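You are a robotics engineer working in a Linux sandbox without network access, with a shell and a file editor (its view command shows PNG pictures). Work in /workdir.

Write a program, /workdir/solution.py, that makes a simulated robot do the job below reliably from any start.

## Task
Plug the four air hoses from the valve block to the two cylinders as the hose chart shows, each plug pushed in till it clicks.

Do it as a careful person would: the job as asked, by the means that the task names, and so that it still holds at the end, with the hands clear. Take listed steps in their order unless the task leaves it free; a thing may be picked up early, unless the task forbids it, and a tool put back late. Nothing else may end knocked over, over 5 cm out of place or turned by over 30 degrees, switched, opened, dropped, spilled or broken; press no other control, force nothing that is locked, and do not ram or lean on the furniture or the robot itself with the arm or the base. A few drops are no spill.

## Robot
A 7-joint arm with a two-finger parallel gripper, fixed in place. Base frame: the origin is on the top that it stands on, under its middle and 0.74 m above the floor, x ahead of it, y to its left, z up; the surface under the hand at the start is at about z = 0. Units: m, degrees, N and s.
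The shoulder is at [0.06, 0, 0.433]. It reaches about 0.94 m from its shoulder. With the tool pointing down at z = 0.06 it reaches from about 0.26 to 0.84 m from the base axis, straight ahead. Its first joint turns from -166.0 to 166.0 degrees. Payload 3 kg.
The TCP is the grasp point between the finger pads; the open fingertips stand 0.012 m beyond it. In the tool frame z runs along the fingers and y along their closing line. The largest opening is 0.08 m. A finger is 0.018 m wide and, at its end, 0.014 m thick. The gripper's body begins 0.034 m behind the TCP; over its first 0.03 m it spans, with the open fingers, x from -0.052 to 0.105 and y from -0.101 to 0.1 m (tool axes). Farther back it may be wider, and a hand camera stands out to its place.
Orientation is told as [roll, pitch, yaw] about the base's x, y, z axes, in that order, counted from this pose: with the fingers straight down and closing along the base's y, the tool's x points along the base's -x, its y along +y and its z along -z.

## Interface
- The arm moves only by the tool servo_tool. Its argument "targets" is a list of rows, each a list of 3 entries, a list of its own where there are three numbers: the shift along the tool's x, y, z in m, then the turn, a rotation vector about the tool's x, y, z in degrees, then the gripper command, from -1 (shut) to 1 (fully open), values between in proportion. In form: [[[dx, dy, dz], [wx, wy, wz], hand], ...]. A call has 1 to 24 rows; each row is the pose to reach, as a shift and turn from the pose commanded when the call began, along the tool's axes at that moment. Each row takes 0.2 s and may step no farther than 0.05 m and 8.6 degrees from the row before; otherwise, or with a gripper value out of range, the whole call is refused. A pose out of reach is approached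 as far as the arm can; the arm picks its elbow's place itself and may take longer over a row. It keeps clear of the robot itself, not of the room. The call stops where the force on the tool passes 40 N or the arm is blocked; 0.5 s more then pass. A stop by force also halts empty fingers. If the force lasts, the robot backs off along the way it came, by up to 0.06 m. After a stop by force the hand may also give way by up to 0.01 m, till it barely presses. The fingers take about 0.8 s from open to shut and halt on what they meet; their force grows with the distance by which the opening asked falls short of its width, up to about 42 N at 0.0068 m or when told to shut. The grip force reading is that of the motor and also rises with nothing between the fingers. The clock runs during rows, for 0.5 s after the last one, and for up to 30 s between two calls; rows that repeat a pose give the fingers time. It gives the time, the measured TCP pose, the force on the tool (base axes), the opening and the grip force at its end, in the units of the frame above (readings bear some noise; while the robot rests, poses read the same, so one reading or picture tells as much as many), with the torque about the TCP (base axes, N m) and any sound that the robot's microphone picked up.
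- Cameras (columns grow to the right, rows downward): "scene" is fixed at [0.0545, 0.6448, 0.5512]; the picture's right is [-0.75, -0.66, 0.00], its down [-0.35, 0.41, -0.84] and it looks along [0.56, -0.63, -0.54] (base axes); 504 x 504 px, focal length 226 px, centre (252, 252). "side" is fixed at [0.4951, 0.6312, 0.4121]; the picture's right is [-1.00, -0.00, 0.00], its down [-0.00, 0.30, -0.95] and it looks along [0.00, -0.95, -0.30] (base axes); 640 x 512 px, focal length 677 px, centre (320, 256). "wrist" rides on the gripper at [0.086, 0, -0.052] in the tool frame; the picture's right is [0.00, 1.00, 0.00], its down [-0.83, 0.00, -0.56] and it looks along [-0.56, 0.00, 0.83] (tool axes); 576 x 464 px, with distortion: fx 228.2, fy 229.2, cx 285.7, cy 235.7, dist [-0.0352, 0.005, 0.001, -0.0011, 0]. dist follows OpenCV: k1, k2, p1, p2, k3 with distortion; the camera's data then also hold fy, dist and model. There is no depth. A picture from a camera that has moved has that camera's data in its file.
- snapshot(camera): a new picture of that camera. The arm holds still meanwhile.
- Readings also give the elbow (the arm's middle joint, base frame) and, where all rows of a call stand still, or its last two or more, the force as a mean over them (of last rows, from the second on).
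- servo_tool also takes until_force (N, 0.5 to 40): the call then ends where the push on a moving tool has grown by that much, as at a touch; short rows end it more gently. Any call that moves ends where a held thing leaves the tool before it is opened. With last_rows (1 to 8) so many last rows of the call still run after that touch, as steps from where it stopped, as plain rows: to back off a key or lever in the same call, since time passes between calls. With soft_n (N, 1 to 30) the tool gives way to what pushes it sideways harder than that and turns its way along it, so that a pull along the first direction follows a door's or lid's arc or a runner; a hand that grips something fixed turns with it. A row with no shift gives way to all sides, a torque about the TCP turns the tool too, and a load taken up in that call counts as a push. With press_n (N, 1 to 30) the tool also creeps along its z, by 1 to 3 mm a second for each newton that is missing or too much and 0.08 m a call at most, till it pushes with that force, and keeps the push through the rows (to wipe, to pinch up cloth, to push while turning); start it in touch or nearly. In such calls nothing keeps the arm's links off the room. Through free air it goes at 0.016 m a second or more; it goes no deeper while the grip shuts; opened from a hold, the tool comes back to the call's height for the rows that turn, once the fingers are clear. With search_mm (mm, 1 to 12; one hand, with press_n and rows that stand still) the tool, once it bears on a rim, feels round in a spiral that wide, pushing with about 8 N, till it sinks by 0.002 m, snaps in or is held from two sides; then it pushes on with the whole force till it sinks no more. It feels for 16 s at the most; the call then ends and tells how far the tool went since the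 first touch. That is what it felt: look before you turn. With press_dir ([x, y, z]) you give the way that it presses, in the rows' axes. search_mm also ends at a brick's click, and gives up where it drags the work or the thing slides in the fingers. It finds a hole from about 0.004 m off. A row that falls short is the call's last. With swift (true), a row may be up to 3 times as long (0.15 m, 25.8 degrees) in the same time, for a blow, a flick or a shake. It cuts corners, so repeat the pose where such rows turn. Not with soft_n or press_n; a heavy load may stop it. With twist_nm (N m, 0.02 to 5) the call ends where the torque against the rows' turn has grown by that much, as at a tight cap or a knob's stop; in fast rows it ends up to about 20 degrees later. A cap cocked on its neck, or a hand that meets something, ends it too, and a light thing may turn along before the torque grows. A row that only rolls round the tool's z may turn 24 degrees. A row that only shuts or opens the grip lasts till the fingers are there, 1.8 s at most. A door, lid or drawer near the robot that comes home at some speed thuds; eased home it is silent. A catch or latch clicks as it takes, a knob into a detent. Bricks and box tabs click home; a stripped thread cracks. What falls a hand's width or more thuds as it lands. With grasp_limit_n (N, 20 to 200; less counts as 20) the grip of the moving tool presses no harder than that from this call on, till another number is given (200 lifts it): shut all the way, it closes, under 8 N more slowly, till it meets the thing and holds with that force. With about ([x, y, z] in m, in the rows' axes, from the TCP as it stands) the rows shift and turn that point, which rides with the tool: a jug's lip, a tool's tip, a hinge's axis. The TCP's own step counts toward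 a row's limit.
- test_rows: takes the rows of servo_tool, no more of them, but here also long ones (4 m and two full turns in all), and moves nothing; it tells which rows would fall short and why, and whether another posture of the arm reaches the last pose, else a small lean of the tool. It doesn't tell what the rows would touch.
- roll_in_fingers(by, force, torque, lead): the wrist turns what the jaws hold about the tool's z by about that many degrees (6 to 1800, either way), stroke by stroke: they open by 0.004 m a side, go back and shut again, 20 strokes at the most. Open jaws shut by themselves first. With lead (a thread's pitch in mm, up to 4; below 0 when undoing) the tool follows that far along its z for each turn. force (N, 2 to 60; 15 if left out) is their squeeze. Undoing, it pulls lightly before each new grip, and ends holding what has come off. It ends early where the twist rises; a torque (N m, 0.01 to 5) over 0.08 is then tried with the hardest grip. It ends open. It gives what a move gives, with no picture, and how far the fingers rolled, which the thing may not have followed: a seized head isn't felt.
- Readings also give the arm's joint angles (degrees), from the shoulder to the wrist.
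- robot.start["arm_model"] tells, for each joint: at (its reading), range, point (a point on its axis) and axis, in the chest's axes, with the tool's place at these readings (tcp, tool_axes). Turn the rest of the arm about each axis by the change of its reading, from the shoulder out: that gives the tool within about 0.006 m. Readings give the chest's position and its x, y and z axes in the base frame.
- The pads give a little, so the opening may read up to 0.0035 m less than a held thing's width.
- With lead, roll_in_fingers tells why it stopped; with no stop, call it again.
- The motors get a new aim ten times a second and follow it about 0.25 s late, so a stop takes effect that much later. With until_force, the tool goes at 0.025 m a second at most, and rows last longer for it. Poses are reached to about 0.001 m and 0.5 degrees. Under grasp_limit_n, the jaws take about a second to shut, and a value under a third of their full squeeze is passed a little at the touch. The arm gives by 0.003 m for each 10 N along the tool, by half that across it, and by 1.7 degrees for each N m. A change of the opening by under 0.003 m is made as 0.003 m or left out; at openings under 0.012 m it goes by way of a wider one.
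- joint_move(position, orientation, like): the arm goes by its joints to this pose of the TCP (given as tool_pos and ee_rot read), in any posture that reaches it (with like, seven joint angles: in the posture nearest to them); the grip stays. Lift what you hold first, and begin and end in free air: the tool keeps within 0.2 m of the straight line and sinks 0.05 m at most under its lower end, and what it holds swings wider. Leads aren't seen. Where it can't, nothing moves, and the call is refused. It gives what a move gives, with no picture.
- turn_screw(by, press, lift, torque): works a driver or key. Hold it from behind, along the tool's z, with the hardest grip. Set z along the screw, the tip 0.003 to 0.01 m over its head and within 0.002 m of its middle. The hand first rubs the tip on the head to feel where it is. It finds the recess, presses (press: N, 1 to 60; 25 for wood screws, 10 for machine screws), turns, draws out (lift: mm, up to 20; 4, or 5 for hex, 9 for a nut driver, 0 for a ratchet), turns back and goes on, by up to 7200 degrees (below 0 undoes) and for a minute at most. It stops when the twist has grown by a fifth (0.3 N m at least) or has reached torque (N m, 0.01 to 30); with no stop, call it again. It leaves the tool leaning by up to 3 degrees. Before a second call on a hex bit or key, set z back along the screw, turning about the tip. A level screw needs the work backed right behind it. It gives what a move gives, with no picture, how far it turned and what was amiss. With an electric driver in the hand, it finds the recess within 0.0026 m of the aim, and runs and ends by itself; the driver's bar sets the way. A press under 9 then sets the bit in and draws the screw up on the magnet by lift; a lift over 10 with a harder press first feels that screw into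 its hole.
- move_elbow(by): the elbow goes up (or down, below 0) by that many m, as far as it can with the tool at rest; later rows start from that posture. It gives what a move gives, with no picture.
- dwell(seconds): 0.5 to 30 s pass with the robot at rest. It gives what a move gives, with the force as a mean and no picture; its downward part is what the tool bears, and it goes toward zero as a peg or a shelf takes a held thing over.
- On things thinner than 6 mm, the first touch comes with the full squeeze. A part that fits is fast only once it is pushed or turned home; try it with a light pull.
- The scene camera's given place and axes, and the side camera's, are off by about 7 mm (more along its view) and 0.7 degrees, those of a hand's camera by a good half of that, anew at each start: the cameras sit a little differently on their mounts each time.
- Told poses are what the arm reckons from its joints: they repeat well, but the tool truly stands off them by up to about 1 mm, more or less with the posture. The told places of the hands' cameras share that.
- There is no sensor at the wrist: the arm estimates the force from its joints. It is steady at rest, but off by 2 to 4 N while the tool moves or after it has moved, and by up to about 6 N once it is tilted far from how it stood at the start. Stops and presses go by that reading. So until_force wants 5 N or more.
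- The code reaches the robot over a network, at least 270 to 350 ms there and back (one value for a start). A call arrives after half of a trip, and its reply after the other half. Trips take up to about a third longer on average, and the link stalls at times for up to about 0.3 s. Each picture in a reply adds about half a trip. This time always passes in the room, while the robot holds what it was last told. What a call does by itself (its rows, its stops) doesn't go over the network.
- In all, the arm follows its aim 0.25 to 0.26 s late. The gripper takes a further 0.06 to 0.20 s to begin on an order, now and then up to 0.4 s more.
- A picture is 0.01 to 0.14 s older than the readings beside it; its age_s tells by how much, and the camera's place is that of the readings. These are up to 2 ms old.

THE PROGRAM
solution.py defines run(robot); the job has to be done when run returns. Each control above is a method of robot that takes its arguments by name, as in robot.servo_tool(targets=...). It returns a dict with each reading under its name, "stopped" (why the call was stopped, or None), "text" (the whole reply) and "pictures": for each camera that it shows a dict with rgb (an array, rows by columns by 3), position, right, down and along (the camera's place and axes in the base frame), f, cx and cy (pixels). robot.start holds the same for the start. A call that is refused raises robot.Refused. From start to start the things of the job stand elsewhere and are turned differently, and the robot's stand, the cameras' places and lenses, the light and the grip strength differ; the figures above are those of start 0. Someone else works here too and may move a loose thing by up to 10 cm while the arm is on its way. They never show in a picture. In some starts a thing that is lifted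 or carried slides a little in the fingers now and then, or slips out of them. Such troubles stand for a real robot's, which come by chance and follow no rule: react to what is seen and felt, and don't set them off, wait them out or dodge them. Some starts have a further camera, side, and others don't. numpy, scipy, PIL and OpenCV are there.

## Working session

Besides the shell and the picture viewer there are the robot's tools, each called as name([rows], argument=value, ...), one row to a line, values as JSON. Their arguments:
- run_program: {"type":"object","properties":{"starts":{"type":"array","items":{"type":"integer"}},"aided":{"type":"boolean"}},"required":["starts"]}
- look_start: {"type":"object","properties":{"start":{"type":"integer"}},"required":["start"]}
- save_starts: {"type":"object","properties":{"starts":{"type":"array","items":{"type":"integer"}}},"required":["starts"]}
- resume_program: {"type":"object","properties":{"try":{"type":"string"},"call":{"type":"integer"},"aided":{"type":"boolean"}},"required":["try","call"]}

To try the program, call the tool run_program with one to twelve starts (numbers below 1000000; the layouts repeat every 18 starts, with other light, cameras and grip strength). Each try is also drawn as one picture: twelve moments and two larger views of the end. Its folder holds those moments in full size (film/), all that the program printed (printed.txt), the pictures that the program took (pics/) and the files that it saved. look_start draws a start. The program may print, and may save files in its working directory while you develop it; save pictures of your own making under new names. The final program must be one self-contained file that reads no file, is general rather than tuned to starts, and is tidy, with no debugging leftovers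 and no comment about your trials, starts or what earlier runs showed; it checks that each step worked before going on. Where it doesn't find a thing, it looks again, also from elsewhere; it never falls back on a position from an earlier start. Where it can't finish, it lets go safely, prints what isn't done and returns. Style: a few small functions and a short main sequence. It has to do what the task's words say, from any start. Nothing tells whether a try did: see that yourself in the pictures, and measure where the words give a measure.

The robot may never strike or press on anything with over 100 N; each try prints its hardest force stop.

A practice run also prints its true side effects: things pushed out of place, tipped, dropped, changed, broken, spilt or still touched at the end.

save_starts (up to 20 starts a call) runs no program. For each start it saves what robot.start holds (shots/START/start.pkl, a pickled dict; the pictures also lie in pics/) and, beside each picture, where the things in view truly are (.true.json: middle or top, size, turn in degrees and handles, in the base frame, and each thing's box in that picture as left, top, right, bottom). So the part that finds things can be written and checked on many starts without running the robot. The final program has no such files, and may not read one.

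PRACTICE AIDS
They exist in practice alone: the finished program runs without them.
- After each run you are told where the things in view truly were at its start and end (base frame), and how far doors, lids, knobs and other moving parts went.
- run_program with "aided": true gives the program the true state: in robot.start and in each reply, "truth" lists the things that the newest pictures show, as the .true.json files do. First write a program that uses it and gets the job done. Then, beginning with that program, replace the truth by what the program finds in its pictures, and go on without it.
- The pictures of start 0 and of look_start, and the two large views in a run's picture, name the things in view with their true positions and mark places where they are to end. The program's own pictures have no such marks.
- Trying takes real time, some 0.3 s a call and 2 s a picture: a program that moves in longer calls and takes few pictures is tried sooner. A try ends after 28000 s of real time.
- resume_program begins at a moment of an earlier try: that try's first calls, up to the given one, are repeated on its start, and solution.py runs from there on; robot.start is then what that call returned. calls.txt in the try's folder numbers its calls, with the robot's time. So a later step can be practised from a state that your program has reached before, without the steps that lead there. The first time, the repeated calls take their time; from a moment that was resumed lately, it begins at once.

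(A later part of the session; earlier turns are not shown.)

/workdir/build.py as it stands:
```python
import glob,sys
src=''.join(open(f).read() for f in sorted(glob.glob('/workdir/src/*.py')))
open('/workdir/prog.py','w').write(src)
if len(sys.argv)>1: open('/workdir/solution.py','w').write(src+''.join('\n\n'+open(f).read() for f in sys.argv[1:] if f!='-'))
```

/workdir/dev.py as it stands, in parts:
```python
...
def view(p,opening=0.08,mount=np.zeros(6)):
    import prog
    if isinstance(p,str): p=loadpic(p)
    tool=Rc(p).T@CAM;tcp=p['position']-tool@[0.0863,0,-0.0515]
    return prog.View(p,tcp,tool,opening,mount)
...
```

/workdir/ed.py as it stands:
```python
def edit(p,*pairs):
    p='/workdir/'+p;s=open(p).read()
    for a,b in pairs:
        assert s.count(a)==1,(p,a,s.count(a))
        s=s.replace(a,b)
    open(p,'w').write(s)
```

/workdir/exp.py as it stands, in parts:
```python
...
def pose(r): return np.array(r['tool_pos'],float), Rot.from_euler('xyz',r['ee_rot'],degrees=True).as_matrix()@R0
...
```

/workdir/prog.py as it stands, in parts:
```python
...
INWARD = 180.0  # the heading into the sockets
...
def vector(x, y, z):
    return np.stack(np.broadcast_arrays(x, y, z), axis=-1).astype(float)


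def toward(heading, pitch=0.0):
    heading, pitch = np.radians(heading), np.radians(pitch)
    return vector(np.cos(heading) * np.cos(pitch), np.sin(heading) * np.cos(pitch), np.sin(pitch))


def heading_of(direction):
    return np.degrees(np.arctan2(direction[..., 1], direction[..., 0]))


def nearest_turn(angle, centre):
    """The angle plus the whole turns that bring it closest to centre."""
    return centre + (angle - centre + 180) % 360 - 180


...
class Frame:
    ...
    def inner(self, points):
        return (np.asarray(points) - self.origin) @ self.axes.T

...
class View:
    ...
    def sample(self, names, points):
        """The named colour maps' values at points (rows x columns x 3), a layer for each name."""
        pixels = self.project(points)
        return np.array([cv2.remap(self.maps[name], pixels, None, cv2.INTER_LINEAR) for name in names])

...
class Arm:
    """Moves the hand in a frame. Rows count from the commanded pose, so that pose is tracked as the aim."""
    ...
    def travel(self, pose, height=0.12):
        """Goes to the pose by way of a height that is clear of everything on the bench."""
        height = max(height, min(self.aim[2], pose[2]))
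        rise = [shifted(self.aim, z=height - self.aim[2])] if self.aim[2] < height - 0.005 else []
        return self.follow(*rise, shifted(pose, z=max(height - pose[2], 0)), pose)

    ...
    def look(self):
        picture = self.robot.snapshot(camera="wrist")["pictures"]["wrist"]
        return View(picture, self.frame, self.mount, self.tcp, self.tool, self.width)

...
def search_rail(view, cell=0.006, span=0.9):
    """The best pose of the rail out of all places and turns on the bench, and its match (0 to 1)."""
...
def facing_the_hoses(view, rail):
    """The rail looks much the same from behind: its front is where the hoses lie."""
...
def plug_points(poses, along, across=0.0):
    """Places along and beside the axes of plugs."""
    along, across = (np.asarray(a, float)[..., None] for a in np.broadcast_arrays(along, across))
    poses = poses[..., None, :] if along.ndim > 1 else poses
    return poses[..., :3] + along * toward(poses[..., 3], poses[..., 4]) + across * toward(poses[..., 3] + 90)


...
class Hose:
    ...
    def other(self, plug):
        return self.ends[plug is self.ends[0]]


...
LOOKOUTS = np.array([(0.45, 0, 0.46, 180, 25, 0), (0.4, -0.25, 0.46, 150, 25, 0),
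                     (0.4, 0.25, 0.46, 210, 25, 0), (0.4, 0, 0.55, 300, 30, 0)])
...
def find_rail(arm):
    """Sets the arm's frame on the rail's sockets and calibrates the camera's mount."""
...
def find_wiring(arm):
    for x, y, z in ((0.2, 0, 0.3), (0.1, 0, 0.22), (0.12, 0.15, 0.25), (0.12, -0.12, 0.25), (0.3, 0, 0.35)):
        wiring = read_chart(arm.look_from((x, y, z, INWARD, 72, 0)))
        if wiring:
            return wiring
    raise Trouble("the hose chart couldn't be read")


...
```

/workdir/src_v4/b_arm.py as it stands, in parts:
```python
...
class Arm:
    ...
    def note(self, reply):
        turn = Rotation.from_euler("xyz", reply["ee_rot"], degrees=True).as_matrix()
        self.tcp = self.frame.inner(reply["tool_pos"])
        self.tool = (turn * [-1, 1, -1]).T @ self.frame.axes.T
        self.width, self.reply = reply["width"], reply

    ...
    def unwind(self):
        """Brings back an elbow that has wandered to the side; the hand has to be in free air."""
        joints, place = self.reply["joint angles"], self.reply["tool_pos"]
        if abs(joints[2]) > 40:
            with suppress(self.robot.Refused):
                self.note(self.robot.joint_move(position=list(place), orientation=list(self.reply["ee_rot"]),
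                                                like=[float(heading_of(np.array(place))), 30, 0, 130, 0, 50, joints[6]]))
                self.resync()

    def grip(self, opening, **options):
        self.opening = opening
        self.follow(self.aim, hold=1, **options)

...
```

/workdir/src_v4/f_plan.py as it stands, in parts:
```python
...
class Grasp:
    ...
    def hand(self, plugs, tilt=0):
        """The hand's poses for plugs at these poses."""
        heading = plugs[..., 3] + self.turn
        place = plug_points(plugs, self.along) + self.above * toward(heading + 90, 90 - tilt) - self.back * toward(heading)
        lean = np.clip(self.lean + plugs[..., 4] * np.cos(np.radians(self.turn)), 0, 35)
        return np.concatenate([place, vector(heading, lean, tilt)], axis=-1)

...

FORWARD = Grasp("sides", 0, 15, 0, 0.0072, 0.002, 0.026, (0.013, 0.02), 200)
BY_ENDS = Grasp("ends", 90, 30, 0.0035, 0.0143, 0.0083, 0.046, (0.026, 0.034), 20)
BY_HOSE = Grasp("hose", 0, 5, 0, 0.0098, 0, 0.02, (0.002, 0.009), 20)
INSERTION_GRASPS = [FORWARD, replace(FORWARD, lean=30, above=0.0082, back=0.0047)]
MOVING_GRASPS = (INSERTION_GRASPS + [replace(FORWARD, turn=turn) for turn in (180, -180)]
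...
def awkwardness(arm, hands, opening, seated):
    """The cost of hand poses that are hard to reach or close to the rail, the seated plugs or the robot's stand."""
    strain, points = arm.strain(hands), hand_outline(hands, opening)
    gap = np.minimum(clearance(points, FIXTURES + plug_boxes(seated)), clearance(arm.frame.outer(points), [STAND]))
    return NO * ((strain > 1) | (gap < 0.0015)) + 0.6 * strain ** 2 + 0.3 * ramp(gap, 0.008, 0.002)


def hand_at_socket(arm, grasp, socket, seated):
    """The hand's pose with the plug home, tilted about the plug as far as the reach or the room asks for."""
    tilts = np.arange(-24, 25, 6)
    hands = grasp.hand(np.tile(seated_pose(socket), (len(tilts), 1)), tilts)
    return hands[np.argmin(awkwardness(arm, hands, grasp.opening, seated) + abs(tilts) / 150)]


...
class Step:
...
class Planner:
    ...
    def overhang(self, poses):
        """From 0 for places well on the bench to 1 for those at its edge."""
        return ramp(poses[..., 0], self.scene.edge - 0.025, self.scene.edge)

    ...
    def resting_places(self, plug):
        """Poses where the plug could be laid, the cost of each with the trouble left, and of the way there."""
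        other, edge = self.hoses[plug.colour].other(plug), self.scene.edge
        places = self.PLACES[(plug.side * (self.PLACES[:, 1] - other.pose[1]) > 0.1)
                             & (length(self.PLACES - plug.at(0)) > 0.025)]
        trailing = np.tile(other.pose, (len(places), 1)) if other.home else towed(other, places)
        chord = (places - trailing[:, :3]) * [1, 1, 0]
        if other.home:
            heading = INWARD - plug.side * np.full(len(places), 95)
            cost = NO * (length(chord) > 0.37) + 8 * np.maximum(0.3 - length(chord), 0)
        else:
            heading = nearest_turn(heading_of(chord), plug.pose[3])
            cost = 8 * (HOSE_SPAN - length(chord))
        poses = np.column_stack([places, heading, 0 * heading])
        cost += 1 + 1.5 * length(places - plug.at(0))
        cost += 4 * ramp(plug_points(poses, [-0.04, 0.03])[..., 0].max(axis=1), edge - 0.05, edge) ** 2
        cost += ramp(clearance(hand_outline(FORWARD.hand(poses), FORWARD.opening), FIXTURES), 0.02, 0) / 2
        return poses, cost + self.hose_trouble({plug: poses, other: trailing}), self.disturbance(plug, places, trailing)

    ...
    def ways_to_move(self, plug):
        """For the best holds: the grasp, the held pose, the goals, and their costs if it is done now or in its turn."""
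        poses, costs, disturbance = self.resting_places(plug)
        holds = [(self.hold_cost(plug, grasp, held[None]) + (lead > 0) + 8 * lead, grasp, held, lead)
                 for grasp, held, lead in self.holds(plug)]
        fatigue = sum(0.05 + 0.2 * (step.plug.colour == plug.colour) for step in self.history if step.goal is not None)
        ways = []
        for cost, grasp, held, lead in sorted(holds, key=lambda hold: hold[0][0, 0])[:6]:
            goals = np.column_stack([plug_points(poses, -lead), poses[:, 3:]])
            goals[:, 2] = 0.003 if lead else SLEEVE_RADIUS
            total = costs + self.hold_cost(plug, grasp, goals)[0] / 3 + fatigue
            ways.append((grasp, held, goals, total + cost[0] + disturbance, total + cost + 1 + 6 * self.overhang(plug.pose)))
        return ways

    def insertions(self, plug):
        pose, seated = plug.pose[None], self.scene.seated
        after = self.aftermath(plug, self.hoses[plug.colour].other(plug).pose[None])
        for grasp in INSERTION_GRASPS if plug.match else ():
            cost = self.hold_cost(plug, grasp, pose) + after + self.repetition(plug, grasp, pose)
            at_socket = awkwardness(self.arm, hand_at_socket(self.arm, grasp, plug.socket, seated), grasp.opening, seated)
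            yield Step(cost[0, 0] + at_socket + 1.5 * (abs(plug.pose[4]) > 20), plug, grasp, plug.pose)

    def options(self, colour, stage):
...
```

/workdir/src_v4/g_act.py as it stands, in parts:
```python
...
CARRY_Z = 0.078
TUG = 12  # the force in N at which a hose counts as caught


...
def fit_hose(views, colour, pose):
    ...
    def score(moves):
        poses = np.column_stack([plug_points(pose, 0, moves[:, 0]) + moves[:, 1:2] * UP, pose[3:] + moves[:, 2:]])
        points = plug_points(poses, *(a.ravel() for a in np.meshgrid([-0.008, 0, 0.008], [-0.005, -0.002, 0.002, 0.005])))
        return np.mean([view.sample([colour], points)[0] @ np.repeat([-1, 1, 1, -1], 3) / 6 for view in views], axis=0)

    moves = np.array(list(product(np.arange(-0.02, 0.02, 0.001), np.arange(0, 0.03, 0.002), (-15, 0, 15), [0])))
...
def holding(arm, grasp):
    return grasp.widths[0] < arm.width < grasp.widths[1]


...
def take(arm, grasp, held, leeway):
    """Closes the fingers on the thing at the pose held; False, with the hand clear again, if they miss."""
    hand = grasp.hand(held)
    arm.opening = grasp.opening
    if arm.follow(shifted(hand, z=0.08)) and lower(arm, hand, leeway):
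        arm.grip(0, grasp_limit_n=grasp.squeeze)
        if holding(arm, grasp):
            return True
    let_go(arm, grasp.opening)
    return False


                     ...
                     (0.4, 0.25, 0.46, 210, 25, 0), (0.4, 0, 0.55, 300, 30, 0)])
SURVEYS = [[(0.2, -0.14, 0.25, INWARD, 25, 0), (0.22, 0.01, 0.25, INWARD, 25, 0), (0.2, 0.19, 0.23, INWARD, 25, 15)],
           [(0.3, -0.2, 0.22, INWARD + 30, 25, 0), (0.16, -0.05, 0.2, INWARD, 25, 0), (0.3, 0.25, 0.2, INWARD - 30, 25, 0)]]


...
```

resume_program(try="019_start36007", call=249, aided=true)

```text
start 36007: the program ran to its end; ended at 530 s after 7 calls; force stops 0; side effects: none; picture: runs/020_start36007/film.png
truly, at the start (base frame, m): blue air hose middle [0.435, -0.114, 0.003]; blue hose plug middle [0.62, -0.24, 0.008], turned -42.0 degrees; blue hose plug middle [0.25, 0.012, 0.008], turned -39.0 degrees; red air hose middle [0.368, -0.173, 0.005]; red hose plug middle [0.494, -0.358, 0.008], turned 134.0 degrees; red hose plug middle [0.213, -0.014, 0.008], turned -33.0 degrees; green air hose middle [0.515, -0.299, 0.003]; green hose plug middle [0.648, -0.479, 0.008], turned -58.0 degrees; green hose plug middle [0.381, -0.119, 0.008], turned -56.0 degrees; yellow air hose middle [0.396, -0.241, 0.004]; yellow hose plug middle [0.583, -0.363, 0.008], turned 135.0 degrees; yellow hose plug middle [0.213, -0.116, 0.008], turned -48.0 degrees
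truly, at the end (base frame, m): blue air hose middle [0.509, -0.143, 0.003]; blue hose plug middle [0.687, -0.278, 0.008], turned -52.0 degrees; blue hose plug middle [0.322, -0.02, 0.008], turned -33.0 degrees; red air hose middle [0.437, -0.118, 0.005]; red hose plug middle [0.61, -0.24, 0.008], turned 32.0 degrees; red hose plug middle [0.224, -0.073, 0.008], turned -104.0 degrees; green air hose middle [0.379, -0.132, 0.023]; green hose plug middle [0.35, -0.264, 0.04], turned 158.0 degrees; green hose plug middle [0.25, -0.163, 0.04], turned -42.0 degrees; yellow air hose middle [0.469, -0.172, 0.018]; yellow hose plug middle [0.412, -0.326, 0.04], turned -99.0 degrees; yellow hose plug middle [0.334, -0.048, 0.009], turned 155.0 degrees; hose chart middle [0.222, -0.475, 0.133], turned 150.0 degrees
start tcp [156.3 216.4  22.3] [111.5   1.   -0.2] plug [ 154.0  220.8   8.0  110   0] F [-2.  1.  4.] w26.6 None None
soft tcp [156.8 215.3  28.1] [111.4   0.4   0. ] plug [ 155.4  223.6   8.0  110   0] F [ 2. -0. -0.] w0.0 None stopped in row 2: the held thing left the tool; the commanded pose is now the measured one
up tcp [156.8 215.1  38. ] [111.4   0.4   0. ] plug [ 155.0  224.4   9.6  112  -5] F [ 1.  2. -4.] w0.0 None None
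tight tcp [156.9 215.2  67.9] [111.4   0.4   0. ] plug [ 155.0  224.4   9.6  112  -5] F [ 1.  0. -2.] w0.0 None None
15.2
```

```bash
cd /workdir && cat src/c_rail.py src/d_plugs.py
```

```text
# ---------------------------------------------------------------- the rail, the camera's mount and the chart

def rail_marks():
    """Places on and around the rail, with the colour map that they should show and its weight."""
    def both_sides(xs, ys, z):
        return np.array([(x, side * y, z) for x, y, side in product(xs, ys, (-1, 1))])
    return [("steel", 0.375, both_sides((-0.01, -0.04), (0.123, 0.141, 0.1985, 0.2165), BLOCK_TOP)),
            ("dark", 0.25, both_sides((-0.021, -0.04), (0.016, 0.028, 0.06, 0.072), SOLENOID_TOP)),
            ("dark", 0.125, both_sides((-0.02, -0.04), (0.265, 0.29, 0.315), 0.03)),
            ("wood", 0.25, both_sides((0.03, 0.06, -0.125), (0.04, 0.13, 0.21, 0.3), 0.0))]


def search_rail(view, cell=0.006, span=0.9):
    """The best pose of the rail out of all places and turns on the bench, and its match (0 to 1)."""
    steps = np.arange(-span, span, cell)
    floor = vector(view.place[0] + steps[:, None], view.place[1] + steps, 0)
    pad, size = int(0.36 / cell), len(steps)
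    layers = [(np.pad(view.sample([name], floor + marks[0, 2] * UP)[0], pad) * weight / len(marks), marks)
              for name, weight, marks in rail_marks()]
    best = (None, -1)
    for facing in np.arange(0, 360, 1.5):
        total = np.zeros((size, size), np.float32)
        for layer, marks in layers:
            for row, column, _ in np.int32(np.round(marks @ Frame(0, facing).axes / cell)) + pad:
                total += layer[row:row + size, column:column + size]
        if total.max() > best[1]:
            best = (Frame(floor.reshape(-1, 3)[total.argmax()], facing), total.max())
    return best


def facing_the_hoses(view, rail):
    """The rail looks much the same from behind: its front is where the hoses lie."""
    def hose_share(frame):
        area = frame.outer(vector(np.arange(0.01, 0.28, 0.002)[:, None], np.arange(-0.3, 0.3, 0.002), 0.003))
        wood, *hoses = view.sample(["wood", "red", "blue", "green"], area)
        return np.sum(sum(hoses) * (cv2.blur(wood, (15, 15)) > 0.5))
    return max(rail, rail.moved(-0.055, 0, 180), key=hose_share)


def calibrate(views):
    """The correction of the camera's mount that makes the rays to the same specks meet."""
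    sift, matcher, pairs = cv2.SIFT_create(contrastThreshold=0.015), cv2.BFMatcher(), []
    found = [sift.detectAndCompute(cv2.cvtColor(view.rgb, cv2.COLOR_RGB2GRAY),
                                   cv2.erode(view.free, np.ones((15, 15)))) for view in views]
    for i, j in combinations([k for k, (specks, _) in enumerate(found) if len(specks) > 10], 2):
        good = [a for a, b in matcher.knnMatch(found[i][1], found[j][1], k=2) if a.distance < 0.75 * b.distance]
        if len(good) > 3:
            pairs.append((views[i], views[i].rays([found[i][0][match.queryIdx].pt for match in good]),
                          views[j], views[j].rays([found[j][0][match.trainIdx].pt for match in good])))

    def misses(mount):
        for view in views:
            view.remount(mount)
        parts = [mount / 0.01]
        for first, a, second, b in pairs:
            a, b, base = a @ first.axes, b @ second.axes, unit(second.place - first.place)
            spread = np.linalg.norm(np.cross([a, b], base), axis=(0, 2)) + 1e-6
            parts.append(first.lens[0, 0] * (np.cross(a, b) @ base) / spread)
        return np.concatenate(parts)

    mount = np.zeros(6)
    for pixels in (3, 1, 0.5):
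        mount = least_squares(misses, mount, bounds=(-0.025, 0.025), loss="cauchy", f_scale=pixels, x_scale=0.01).x
    for view in views:
        view.remount(mount)
    return mount


def socket_match(views, moves):
    """How well dark holes in brass rings show at the sockets, for each move (x, y, turn) of the rail."""
    circle = toward(90, np.arange(0, 360, 45))
    rings = np.concatenate([radius * circle for radius in (0.001, 0.002, 0.0035, 0.0045, 0.0062, 0.0075, 0.011)])
    weights = np.repeat([[0, 0, -1, 0, 1, 1, -1], [-1, -1, 0, 1, 1, 0, 0]], len(circle), axis=1) / 16
    scores = []
    for view, y in product(views, SOCKET_Y):
        if abs(view.place[1] - y) < 0.2:
            holes = vector(moves[:, 0], moves[:, 1], SOCKET_Z) + y * toward(90 + moves[:, 2])
            scores.append(np.einsum("mpk,mk->p", view.sample(["brass", "bright"], holes[:, None] + rings), weights))
    return np.mean(scores, axis=0)


def fit_sockets(views):
    """The move (x, y, turn) that sets the rail's frame exactly on its sockets, and how well they match."""
    steps = np.arange(-0.027, 0.0271, 0.0015)
    moves = np.array(list(product(steps, steps, np.arange(-4, 4.1, 0.4))))
    return climb(lambda rows: socket_match(views, rows), moves[socket_match(views, moves).argmax()],
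                 (0.001, 0.001, 0.25))


def read_chart(view):
    """The sockets' colours from left to right, from the chart's row of eight dots; None if unclear."""
    on_card = cv2.blur(view.maps["steel"], (21, 21)) > 0.4
    dots = [(colour, spot[::-1]) for colour in COLOURS
            for spot in peaks(cv2.GaussianBlur(view.maps[colour], (0, 0), 2) * on_card, 6, 8, 0.12)]
    if len(dots) < 8:
        return None
    rays = view.rays([pixel for _, pixel in dots])
    for first, second in combinations(rays, 2):
        in_line = np.flatnonzero(abs(rays @ unit(np.cross(first, second))) < 0.012)
        row = [dots[k][0] for k in sorted(in_line, key=lambda k: rays[k, 0])]
        if len(row) == 8 and set(row[2:6]) == set(row[:2] + row[6:]) == set(COLOURS):
            return row
    return None


# ---------------------------------------------------------------- plugs and hoses

CLEAR_MATCH = 0.58
CELL = 0.002
BENCH = vector(np.arange(-0.09, 0.42, CELL)[:, None], np.arange(-0.5, 0.5, CELL), 0)


def cells(points):
    """The row and column of the bench's grid that lie under the points."""
    index = np.int32(np.round((points[..., :2] - BENCH[0, 0, :2]) / CELL))
    return tuple(np.clip(index[..., k], 0, BENCH.shape[k] - 1) for k in (0, 1))


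@dataclass(eq=False)
class Plug:
    colour: str
    pose: np.ndarray  # the middle of the sleeve, then the nipple's heading and pitch
    match: float = 0.0
    socket: int = None  # where it belongs
    home: bool = False
    side: int = 0  # -1 for a hose's left plug, 1 for its right one

    def at(self, along, across=0.0):
        return plug_points(self.pose, along, across)


def plug_points(poses, along, across=0.0):
    """Places along and beside the axes of plugs."""
    along, across = (np.asarray(a, float)[..., None] for a in np.broadcast_arrays(along, across))
    poses = poses[..., None, :] if along.ndim > 1 else poses
    return poses[..., :3] + along * toward(poses[..., 3], poses[..., 4]) + across * toward(poses[..., 3] + 90)


@lru_cache
def plug_marks(colour):
    """Spots on and beside a plug (along, across, toward the camera), with weights for its colour, black and yellow."""
    def band(alongs, radius, angles, *weights):
        count = len(alongs) * len(angles)
        return [(along, radius * np.sin(angle), radius * np.cos(angle), *np.divide(weights, count))
                for along, angle in product(alongs, np.radians(angles))]

    def edges(alongs, radius, *weights):
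        return [mark for k in (-3, -1, 1, 3)
                for mark in band(alongs, radius + k * 0.00075, (-90, 90), *np.multiply(weights, -k / 4))]

    top, unlike_brass = (-25, 0, 25), colour != "yellow"
    marks = np.array(edges((-0.008, -0.003, 0.003, 0.008), SLEEVE_RADIUS, 0.6, 0, 0)
                     + edges((-0.022, -0.028), 0.003, 0.2, 0, 0)  # the hose
                     + edges((-0.0145,), 0.0055, 0, 0.15, 0)  # the black nut
                     + edges((0.023, 0.029), 0.003, 0, 0, 0.1 + 0.1 * unlike_brass)  # the brass nipple
                     + band((-0.0145,), 0.0055, top, -0.15, 0.15, 0)
                     + band((-0.0095,), SLEEVE_RADIUS, top, 0.15, -0.15, 0)
                     + band((0.0095,), SLEEVE_RADIUS, top, 0.15, 0, 0)
                     + band((0.0145,), SLEEVE_RADIUS, top, -0.15 * unlike_brass, -0.05, 0)
                     + band((0.037, 0.042, 0.047), 0.002, (0,), -0.3, 0, 0))
    return marks[:, :3], marks[:, 3:].T


def plug_match(views, colour, poses):
    """How well a plug of the colour shows at each pose, in the mean over the views (about 1 at best)."""
    spots, weights = plug_marks(colour)
    axis, scores = toward(poses[:, 3], poses[:, 4]), []
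    for view in views:
        facing = unit(square_to(axis, view.place - poses[:, :3]))
        points = poses[:, None, :3] + spots @ np.stack([axis, np.cross(axis, facing), facing], axis=1)
        scores.append(np.einsum("mpk,mk->p", view.sample([colour, "black", "yellow"], points), weights))
    return np.mean(scores, axis=0)


def views_of(views, point):
    """The views that show the point and what is round it, the steepest first."""
    around = point + 0.016 * toward(np.arange(0, 360, 45))[None]
    clear = [view for view in views if view.sample(["seen"], around).mean() > 0.85]
    return sorted(clear, key=lambda view: -unit(view.place - point)[2])


def fit_plug(views, colour, spot):
    """The plug that best matches the views, somewhere on the line of sight to a spot on the bench."""
    views = views_of(views, spot)
    if not views:
        return Plug(colour, np.append(spot, [0, 0]))

    def score(poses):
        sunk = np.maximum(SLEEVE_RADIUS + 0.012 * abs(np.sin(np.radians(poses[:, 4]))) - poses[:, 2], 0)
        tilted = abs(poses[:, 4]) * (poses[:, 2] < 0.03)
        unlikely = 2 * np.minimum(poses[:, 2], 0.025) + tilted / 1200
        return plug_match(views, colour, poses) - 30 * sunk - blur * unlikely

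    stereo, sight = len(views) > 1, (views[0].place - spot) / (views[0].place - spot)[2]
    blur = (length(views[0].place - spot) / 0.18) ** 2  # the farther the camera, the more a plug is taken to lie flat
    starts = np.array([(*spot + (z - spot[2]) * sight, heading, pitch)
                       for z in np.arange(SLEEVE_RADIUS, 0.08 if stereo else 0.01, 0.008)
                       for heading, pitch in product(range(0, 360, 15), (0, -35, 35) if z > 0.02 else (0,))])
    starts = np.concatenate([np.column_stack([plug_points(starts, along), starts[:, 3:]])
                             for along in (-0.01, -0.005, 0, 0.005)])
    scores = score(starts)
    first = starts[scores.argmax()]
    reverse = starts[np.argmax(scores - 9 * (toward(starts[:, 3]) @ toward(first[3]) > 0))]
    pose, _ = max((climb(score, start, (0.002, 0.002, 0.002 * stereo, 6, 8 * stereo)) for start in (first, reverse)),
                  key=lambda fit: fit[1])
    return Plug(colour, pose, plug_match(views, colour, pose[None])[0])


def bench_maps(views, z):
    """The colour maps on the bench's grid, each cell from the view that sees it most steeply."""
    names = COLOURS + ("brass", "seen")
    layers = np.array([view.sample(names, BENCH + z * UP) for view in views])
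    steepness = np.array([unit(view.place - BENCH)[..., 2] for view in views]) * (layers[:, -1] > 0.99)
    return dict(zip(names, np.take_along_axis(layers, steepness.argmax(axis=0)[None, None], axis=0)[0]))


def find_plugs(views, colour, layer):
    """The plugs of the colour, the clearest first, from the thick spots in its map of the bench."""
    thick = cv2.GaussianBlur(layer, (0, 0), 2.2) - cv2.GaussianBlur(layer, (0, 0), 7)
    in_front = np.where(BENCH[..., 0] > 0, 1, 0.5)  # a raised plug seems to lie farther back
    fits = [fit_plug(views, colour, BENCH[row, column] + SLEEVE_RADIUS * UP)
            for row, column in peaks(thick * in_front, 7, 7, 0.15)]
    found = []
    for plug in sorted(fits, key=lambda fit: -fit.match):
        new = all(length(plug.at(0) - other.at(0)) > 0.02 for other in found)
        if new and plug.match > CLEAR_MATCH and plug.pose[0] > 0.005:
            found.append(plug)
    return found


def trace(own, others, start, end=None):
    """The places along a hose, from start to end or else to the farthest place that its colour leads to."""
    price = (1 + (1 - own) * (30 - 25 * others)).ravel()
    index = np.arange(own.size).reshape(own.shape)
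    links = [(index[1:], index[:-1], 1), (index[:, 1:], index[:, :-1], 1),
             (index[1:, 1:], index[:-1, :-1], 1.41), (index[1:, :-1], index[:-1, 1:], 1.41)]
    a, b, step = (np.concatenate([np.broadcast_to(link[k], link[0].shape).ravel() for link in links]) for k in range(3))
    graph = coo_matrix((step * (price[a] + price[b]) * CELL / 2, (a, b)), shape=(own.size,) * 2)
    cost, before = dijkstra(graph, directed=False, indices=index[cells(start)], return_predecessors=True)
    path = [np.argmax(cost * (cost < 1.6) * (own.ravel() > 0.6)) if end is None else index[cells(end)]]
    while before[path[-1]] >= 0:
        path.append(before[path[-1]])
    return BENCH.reshape(-1, 3)[path[::-1]]
```

```bash
cd /workdir && cat src/e_scene.py; awk 'length>120{print FILENAME": "FNR": "length}' src/*.py
```

```text
@dataclass(eq=False)
class Hose:
    ends: list        # its two plugs, the left one first; a plug that isn't seen has no match
    line: np.ndarray  # its way from the left plug to the right one
    under: set        # the colours of the hoses that cross over it
    room: np.ndarray = None  # how far each cell of the bench is from it

    @property
    def loose(self):
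        return [plug for plug in self.ends if not plug.home]

    def other(self, plug):
        return self.ends[plug is self.ends[0]]


def seated_pose(socket):
    return np.array([SEATED_X, SOCKET_Y[socket], SOCKET_Z, INWARD, 0])


def seen_home(views, colour, socket):
    """Do the views show a plug of the colour all the way in the socket?"""
    gaps = np.arange(-0.004, 0.02, 0.001)
    poses = seated_pose(socket) + gaps[:, None] * [1, 0, 0, 0, 0]
    match = plug_match(views_of(views, poses[0, :3]) or views, colour, poses)
    return match.max() > 0.45 and gaps[match.argmax()] < 0.0055


def find_hose(views, maps, colour, sockets, clicked):
    """The hose of a colour, with a socket for each plug so that it makes a plain loop; None if it isn't seen."""
    own = maps[colour] * (BENCH[..., 0] > 0.002)
    if np.sum(own > 0.6) < 30:
        return None
    others = np.max([maps[name] for name in COLOURS if name != colour], axis=0)
    ends = [Plug(colour, seated_pose(socket), 1.0, socket, True) for socket in sockets if socket in clicked]
    if len(ends) < 2:
        ends += [plug for plug in find_plugs(views, colour, maps[colour])
                 if all(length(plug.at(0) - end.at(0)) > 0.06 for end in ends)][:2 - len(ends)]
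    while len(ends) < 2:
        thickest = BENCH.reshape(-1, 3)[cv2.blur(own, (5, 5)).argmax()]
        line = trace(own, others, ends[0].at(-0.02) if ends else thickest)
        ends.append(Plug(colour, np.array([*line[-1], heading_of(line[-1] - line[-8:][0]), 0])))
    if not ends[0].home:
        ends.sort(key=lambda plug: plug.pose[1])
    elif ends[0].socket != sockets[0]:
        ends.reverse()
    for plug, socket, side in zip(ends, sockets, (-1, 1)):
        plug.socket, plug.side, plug.pose[3] = socket, side, nearest_turn(plug.pose[3], INWARD - 90 * side)
    line = trace(own, others, ends[0].at(-0.02), ends[1].at(-0.02))
    hidden = own[cells(line)] < 0.35
    return Hose(ends, line, {name for name in COLOURS if np.sum(hidden & (maps[name][cells(line)] > 0.6)) > 1})


def distance_to(mask):
    return cv2.distanceTransform(np.uint8(~mask), cv2.DIST_L2, 5) * CELL


def room_round(colour, layer, plugs):
    """For each cell of the bench, how far it is from the hose and the plugs of the colour."""
    def stroke(plug, back, front, width, value):
        rows, columns = cells(plug.at([back, front]))
        cv2.line(taken, *zip(columns.tolist(), rows.tolist()), value, int(width / CELL))

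    taken = np.uint8(layer > 0.5)
    for plug in plugs if colour == "yellow" else ():
        stroke(plug, 0.012, 0.028, 0.026, 0)  # brass looks yellow too
    for plug in plugs:
        if plug.colour == colour and plug.match:
            stroke(plug, -0.008, 0.012, 0.014, 1)
            stroke(plug, -0.075 if plug.home else 0, 0.031, 0.006, 1)
    return distance_to((taken > 0) & (BENCH[..., 0] > 0.002))


def bench_edge(maps):
    """The x at which the warm colour of the wood ends."""
    warmth = np.median(maps["brass"], axis=1)
    fall = (warmth[:-8] - warmth[8:]) * (BENCH[4:-4, 0, 0] > 0.15)
    return BENCH[fall.argmax() + 4, 0, 0]


class Scene:
    """The hoses as they lie, the plugs that have clicked and are still home, and the free room on the bench."""

    def __init__(self, views, wiring, clicked):
        self.seated = {socket for socket in clicked if seen_home(views, wiring[socket], socket)}
        maps = bench_maps(views, 0.006)
        hoses = {colour: find_hose(views, maps, colour, [k for k in range(8) if wiring[k] == colour], self.seated)
                 for colour in COLOURS}
        self.hoses = {colour: hose for colour, hose in hoses.items() if hose}
        self.plugs = [plug for hose in self.hoses.values() for plug in hose.ends]
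        for colour, hose in self.hoses.items():
            hose.room = room_round(colour, maps[colour], self.plugs)
        self.edge = bench_edge(maps)
src/b_arm.py: 84: 121
src/f_plan.py: 20: 123
src/f_plan.py: 251: 125
src/f_plan.py: 259: 122
src/g_act.py: 27: 122
src/g_act.py: 146: 124
```

```bash
cd /workdir && cat ed.py && python3 - <<'E'
from ed import *
edit('src/g_act.py',
("""TUG = 12  # the force in N at which a hose counts as caught
""","""TUG = 12  # the force in N at which a hose counts as caught
"""),
("""        arm.grip(0, grasp_limit_n=grasp.squeeze)
        if holding(arm, grasp):
            return True
""","""        arm.grip(0, grasp_limit_n=SOFT)  # fingers that shut hard on a miss would jolt the arm
        if holding(arm, grasp) and grasp.squeeze > SOFT:
            arm.grip(0, grasp_limit_n=grasp.squeeze)
        if holding(arm, grasp):
            return True
"""),
("""        points = plug_points(poses, *(a.ravel() for a in np.meshgrid([-0.008, 0, 0.008], [-0.005, -0.002, 0.002, 0.005])))
        return np.mean([view.sample([colour], points)[0] @ np.repeat([-1, 1, 1, -1], 3) / 6 for view in views], axis=0)
""","""        points = plug_points(poses, np.tile([-0.008, 0, 0.008], 4), np.repeat([-0.005, -0.002, 0.002, 0.005], 3))
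        return np.mean([view.sample([colour], points)[0] @ np.repeat([-1, 1, 1, -1], 3) / 6 for view in views], axis=0)
"""),
("""SURVEYS = [[(0.2, -0.14, 0.25, INWARD, 25, 0), (0.22, 0.01, 0.25, INWARD, 25, 0), (0.2, 0.19, 0.23, INWARD, 25, 15)],
           [(0.3, -0.2, 0.22, INWARD + 30, 25, 0), (0.16, -0.05, 0.2, INWARD, 25, 0), (0.3, 0.25, 0.2, INWARD - 30, 25, 0)]]
""","""SURVEYS = [[(0.2, -0.14, 0.25, 180, 25, 0), (0.22, 0.01, 0.25, 180, 25, 0), (0.2, 0.19, 0.23, 180, 25, 15)],
           [(0.3, -0.2, 0.22, 210, 25, 0), (0.16, -0.05, 0.2, 180, 25, 0), (0.3, 0.25, 0.2, 150, 25, 0)]]
"""))
edit('src/f_plan.py',
("""        place = plug_points(plugs, self.along) + self.above * toward(heading + 90, 90 - tilt) - self.back * toward(heading)
""","""        offset = self.above * toward(heading + 90, 90 - tilt) - self.back * toward(heading)
"""),
("return np.concatenate([place, vector(heading, lean, tilt)], axis=-1)","return np.concatenate([plug_points(plugs, self.along) + offset, vector(heading, lean, tilt)], axis=-1)"),
("""FORWARD = Grasp("sides", 0, 15, 0, 0.0072, 0.002, 0.026, (0.013, 0.02), 200)
BY_ENDS = Grasp("ends", 90, 30, 0.0035, 0.0143, 0.0083, 0.046, (0.026, 0.034), 20)
BY_HOSE = Grasp("hose", 0, 5, 0, 0.0098, 0, 0.02, (0.002, 0.009), 20)
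""","""SOFT, FIRM = 20, 200  # limits of the grip in N
FORWARD = Grasp("sides", 0, 15, 0, 0.0072, 0.002, 0.026, (0.013, 0.02), FIRM)
BY_ENDS = Grasp("ends", 90, 30, 0.0035, 0.0143, 0.0083, 0.046, (0.026, 0.034), SOFT)
BY_HOSE = Grasp("hose", 0, 5, 0, 0.0098, 0, 0.02, (0.002, 0.009), SOFT)
"""),
("""            ways.append((grasp, held, goals, total + cost[0] + disturbance, total + cost + 1 + 6 * self.overhang(plug.pose)))
""","""            now, in_turn = total + cost[0] + disturbance, total + cost + 1 + 6 * self.overhang(plug.pose)
            ways.append((grasp, held, goals, now, in_turn))
"""),
("""            at_socket = awkwardness(self.arm, hand_at_socket(self.arm, grasp, plug.socket, seated), grasp.opening, seated)
            yield Step(cost[0, 0] + at_socket + 1.5 * (abs(plug.pose[4]) > 20), plug, grasp, plug.pose)
""","""            cost += awkwardness(self.arm, hand_at_socket(self.arm, grasp, plug.socket, seated), grasp.opening, seated)
            yield Step(cost[0, 0] + 1.5 * (abs(plug.pose[4]) > 20), plug, grasp, plug.pose)
"""),
("""        places = self.PLACES[(plug.side * (self.PLACES[:, 1] - other.pose[1]) > 0.1)
""","""        places = self.PLACES[(plug.side * (self.PLACES[:, 1] - np.clip(other.pose[1], -0.15, 0.25)) > 0.1)
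"""))
edit('src/b_arm.py',
("""            with suppress(self.robot.Refused):
                self.note(self.robot.joint_move(position=list(place), orientation=list(self.reply["ee_rot"]),
                                                like=[float(heading_of(np.array(place))), 30, 0, 130, 0, 50, joints[6]]))
""","""            upright = [float(heading_of(np.array(place))), 30, 0, 130, 0, 50, joints[6]]
            with suppress(self.robot.Refused):
                self.note(self.robot.joint_move(position=list(place), orientation=list(turn), like=upright))
"""),
("""joints, place = self.reply["joint angles"], self.reply["tool_pos"]""","""joints, place, turn = self.reply["joint angles"], self.reply["tool_pos"], self.reply["ee_rot"]"""))
E
awk 'length>120{print FILENAME": "FNR": "length}' src/*.py; python3 build.py; python3 -c "import prog"; sed -n 1,49p dv.py
```

```text
def edit(p,*pairs):
    p='/workdir/'+p;s=open(p).read()
    for a,b in pairs:
        assert s.count(a)==1,(p,a,s.count(a))
        s=s.replace(a,b)
    open(p,'w').write(s)
from sv import *
import pickle
P=prog
cal=pickle.load(open('/workdir/cal.pkl','rb'))
BASE=P.Frame(np.zeros(3),0.)
def rail(s): return P.Frame(cal[s][1],cal[s][2])
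def mkview(p,frame,mount,opening=0.08):
    if isinstance(p,str): p=loadpic(p)
    tool=(Rc(p).T@CAM).T;tcp=p['position']-np.array([0.0863,0,-0.0515])@tool
    return P.View(p,frame,mount,frame.inner(tcp),tool@frame.axes.T,opening)
def views(s,ks=None,frame=None): return [mkview(p,frame or rail(s),cal[s][0]) for k,p in enumerate(pics(s)) if ks is None or k in ks]
def rgbat(v,X): return cv2.remap(v.rgb*v.free[...,None],v.project(X),None,cv2.INTER_CUBIC)
def true_plugs(T,frame):
    o=[]
    for t in T:
        if t['name'].endswith('hose plug'):
            col=t['name'].split()[0];hs=[h for h in T if h['name']==col+' air hose']
            c=np.array(t['centre'])
            if not hs: continue
            e=min((np.array(k) for k in hs[0]['corners']),key=lambda k:np.linalg.norm(k-c));d=P.unit(c-e)
            d2=d@frame.axes.T
            o.append((col,np.array([*frame.inner(c-0.007*d),P.heading_of(d2),np.degrees(np.arcsin(d2[2]))])))
    return o
def mm(p): return '[%6.1f %6.1f %5.1f %4.0f %3.0f]'%(*(p[:3]*1000),p[3],p[4])
RGB={'red':(255,60,60),'yellow':(255,255,0),'blue':(80,140,255),'green':(0,255,0)}
def topview(V):
    X=P.BENCH+0.006*P.UP
    L=np.array([rgbat(v,X) for v in V]);st=np.array([P.unit(v.place-P.BENCH)[...,2]*(v.sample(['seen'],X)[0]>0.99) for v in V])
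    return np.take_along_axis(L,st.argmax(0)[None,...,None],0)[0]
def px(p,k=1.5): return tuple(int(round(a)) for a in (((p[1]-P.BENCH[0,0,1])/P.CELL+0.5)*k-0.5,((p[0]-P.BENCH[0,0,0])/P.CELL+0.5)*k-0.5))
def draw(V,scene,step,text=''):
    im=cv2.resize(topview(V),None,fx=1.5,fy=1.5,interpolation=cv2.INTER_CUBIC)
    for c,h in scene.hoses.items():
        for p in h.line[::6]: cv2.circle(im,px(p),0,(255,255,255),-1)
        for p in h.ends: cv2.arrowedLine(im,px(p.at(0)),px(p.at(0.035)),(255,255,255) if p.match else (255,0,255),1,tipLength=0.3)
    if step:
        for pose,col in ((step.held,(0,255,255)),(step.goal,(255,0,255))):
            if pose is None: continue
            h=step.grasp.hand(pose);A=P.hand_axes(h)
            cv2.line(im,px(h[:3]-0.1*A[1]-0.034*A[2]),px(h[:3]+0.1*A[1]-0.034*A[2]),col,1);cv2.line(im,px(h[:3]),px(h[:3]+0.07*A[0]),col,1)
            if pose is step.goal: cv2.arrowedLine(im,px(pose),px(P.plug_points(pose,0.035)),RGB[step.plug.colour],2,tipLength=0.3)
        text+=' | %s%d %s %s'%(step.plug.colour[0],step.plug.socket,step.grasp.kind,'IN' if step.goal is None else '')
    text+=' '+' '.join(c[0]+'<'+''.join(k[0] for k in h.under) for c,h in scene.hoses.items() if h.under)
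    cv2.putText(im,text,(60,345),0,0.6,(255,255,255),2)
    return im[20:352,55:695]
WIRING=['red','blue','red','yellow','blue','green','yellow','green']
def fakearm(frame):
    a=P.Arm.__new__(P.Arm);a.frame=frame;return a
def rundir(r): return glob.glob('/workdir/runs/%s'%r)[0]
```

```bash
cd /workdir && cat > exp2.py <<'E'
def run(robot):
    arm=Arm(robot);out=[]
    for lookout in LOOKOUTS:
        ok=arm.travel(lookout);view=arm.look();rail,match=search_rail(view);rail=facing_the_hoses(view,rail)
        out.append((match,rail,ok,arm.reply['joint angles']))
    find_rail(arm);f=arm.frame
    L=open('log.txt','w')
    for m,r,ok,q in out: print('%.2f'%m,np.round(f.inner(r.origin)[:2]*1e3),round(nearest_turn(r.facing-f.facing,0)),ok,end=' | ',file=L)
    print(''.join(c[0] for c in find_wiring(arm)),arm.reply['time'],file=L);L.close()
E
python3 build.py exp2.py
```

```text
(no output)
```

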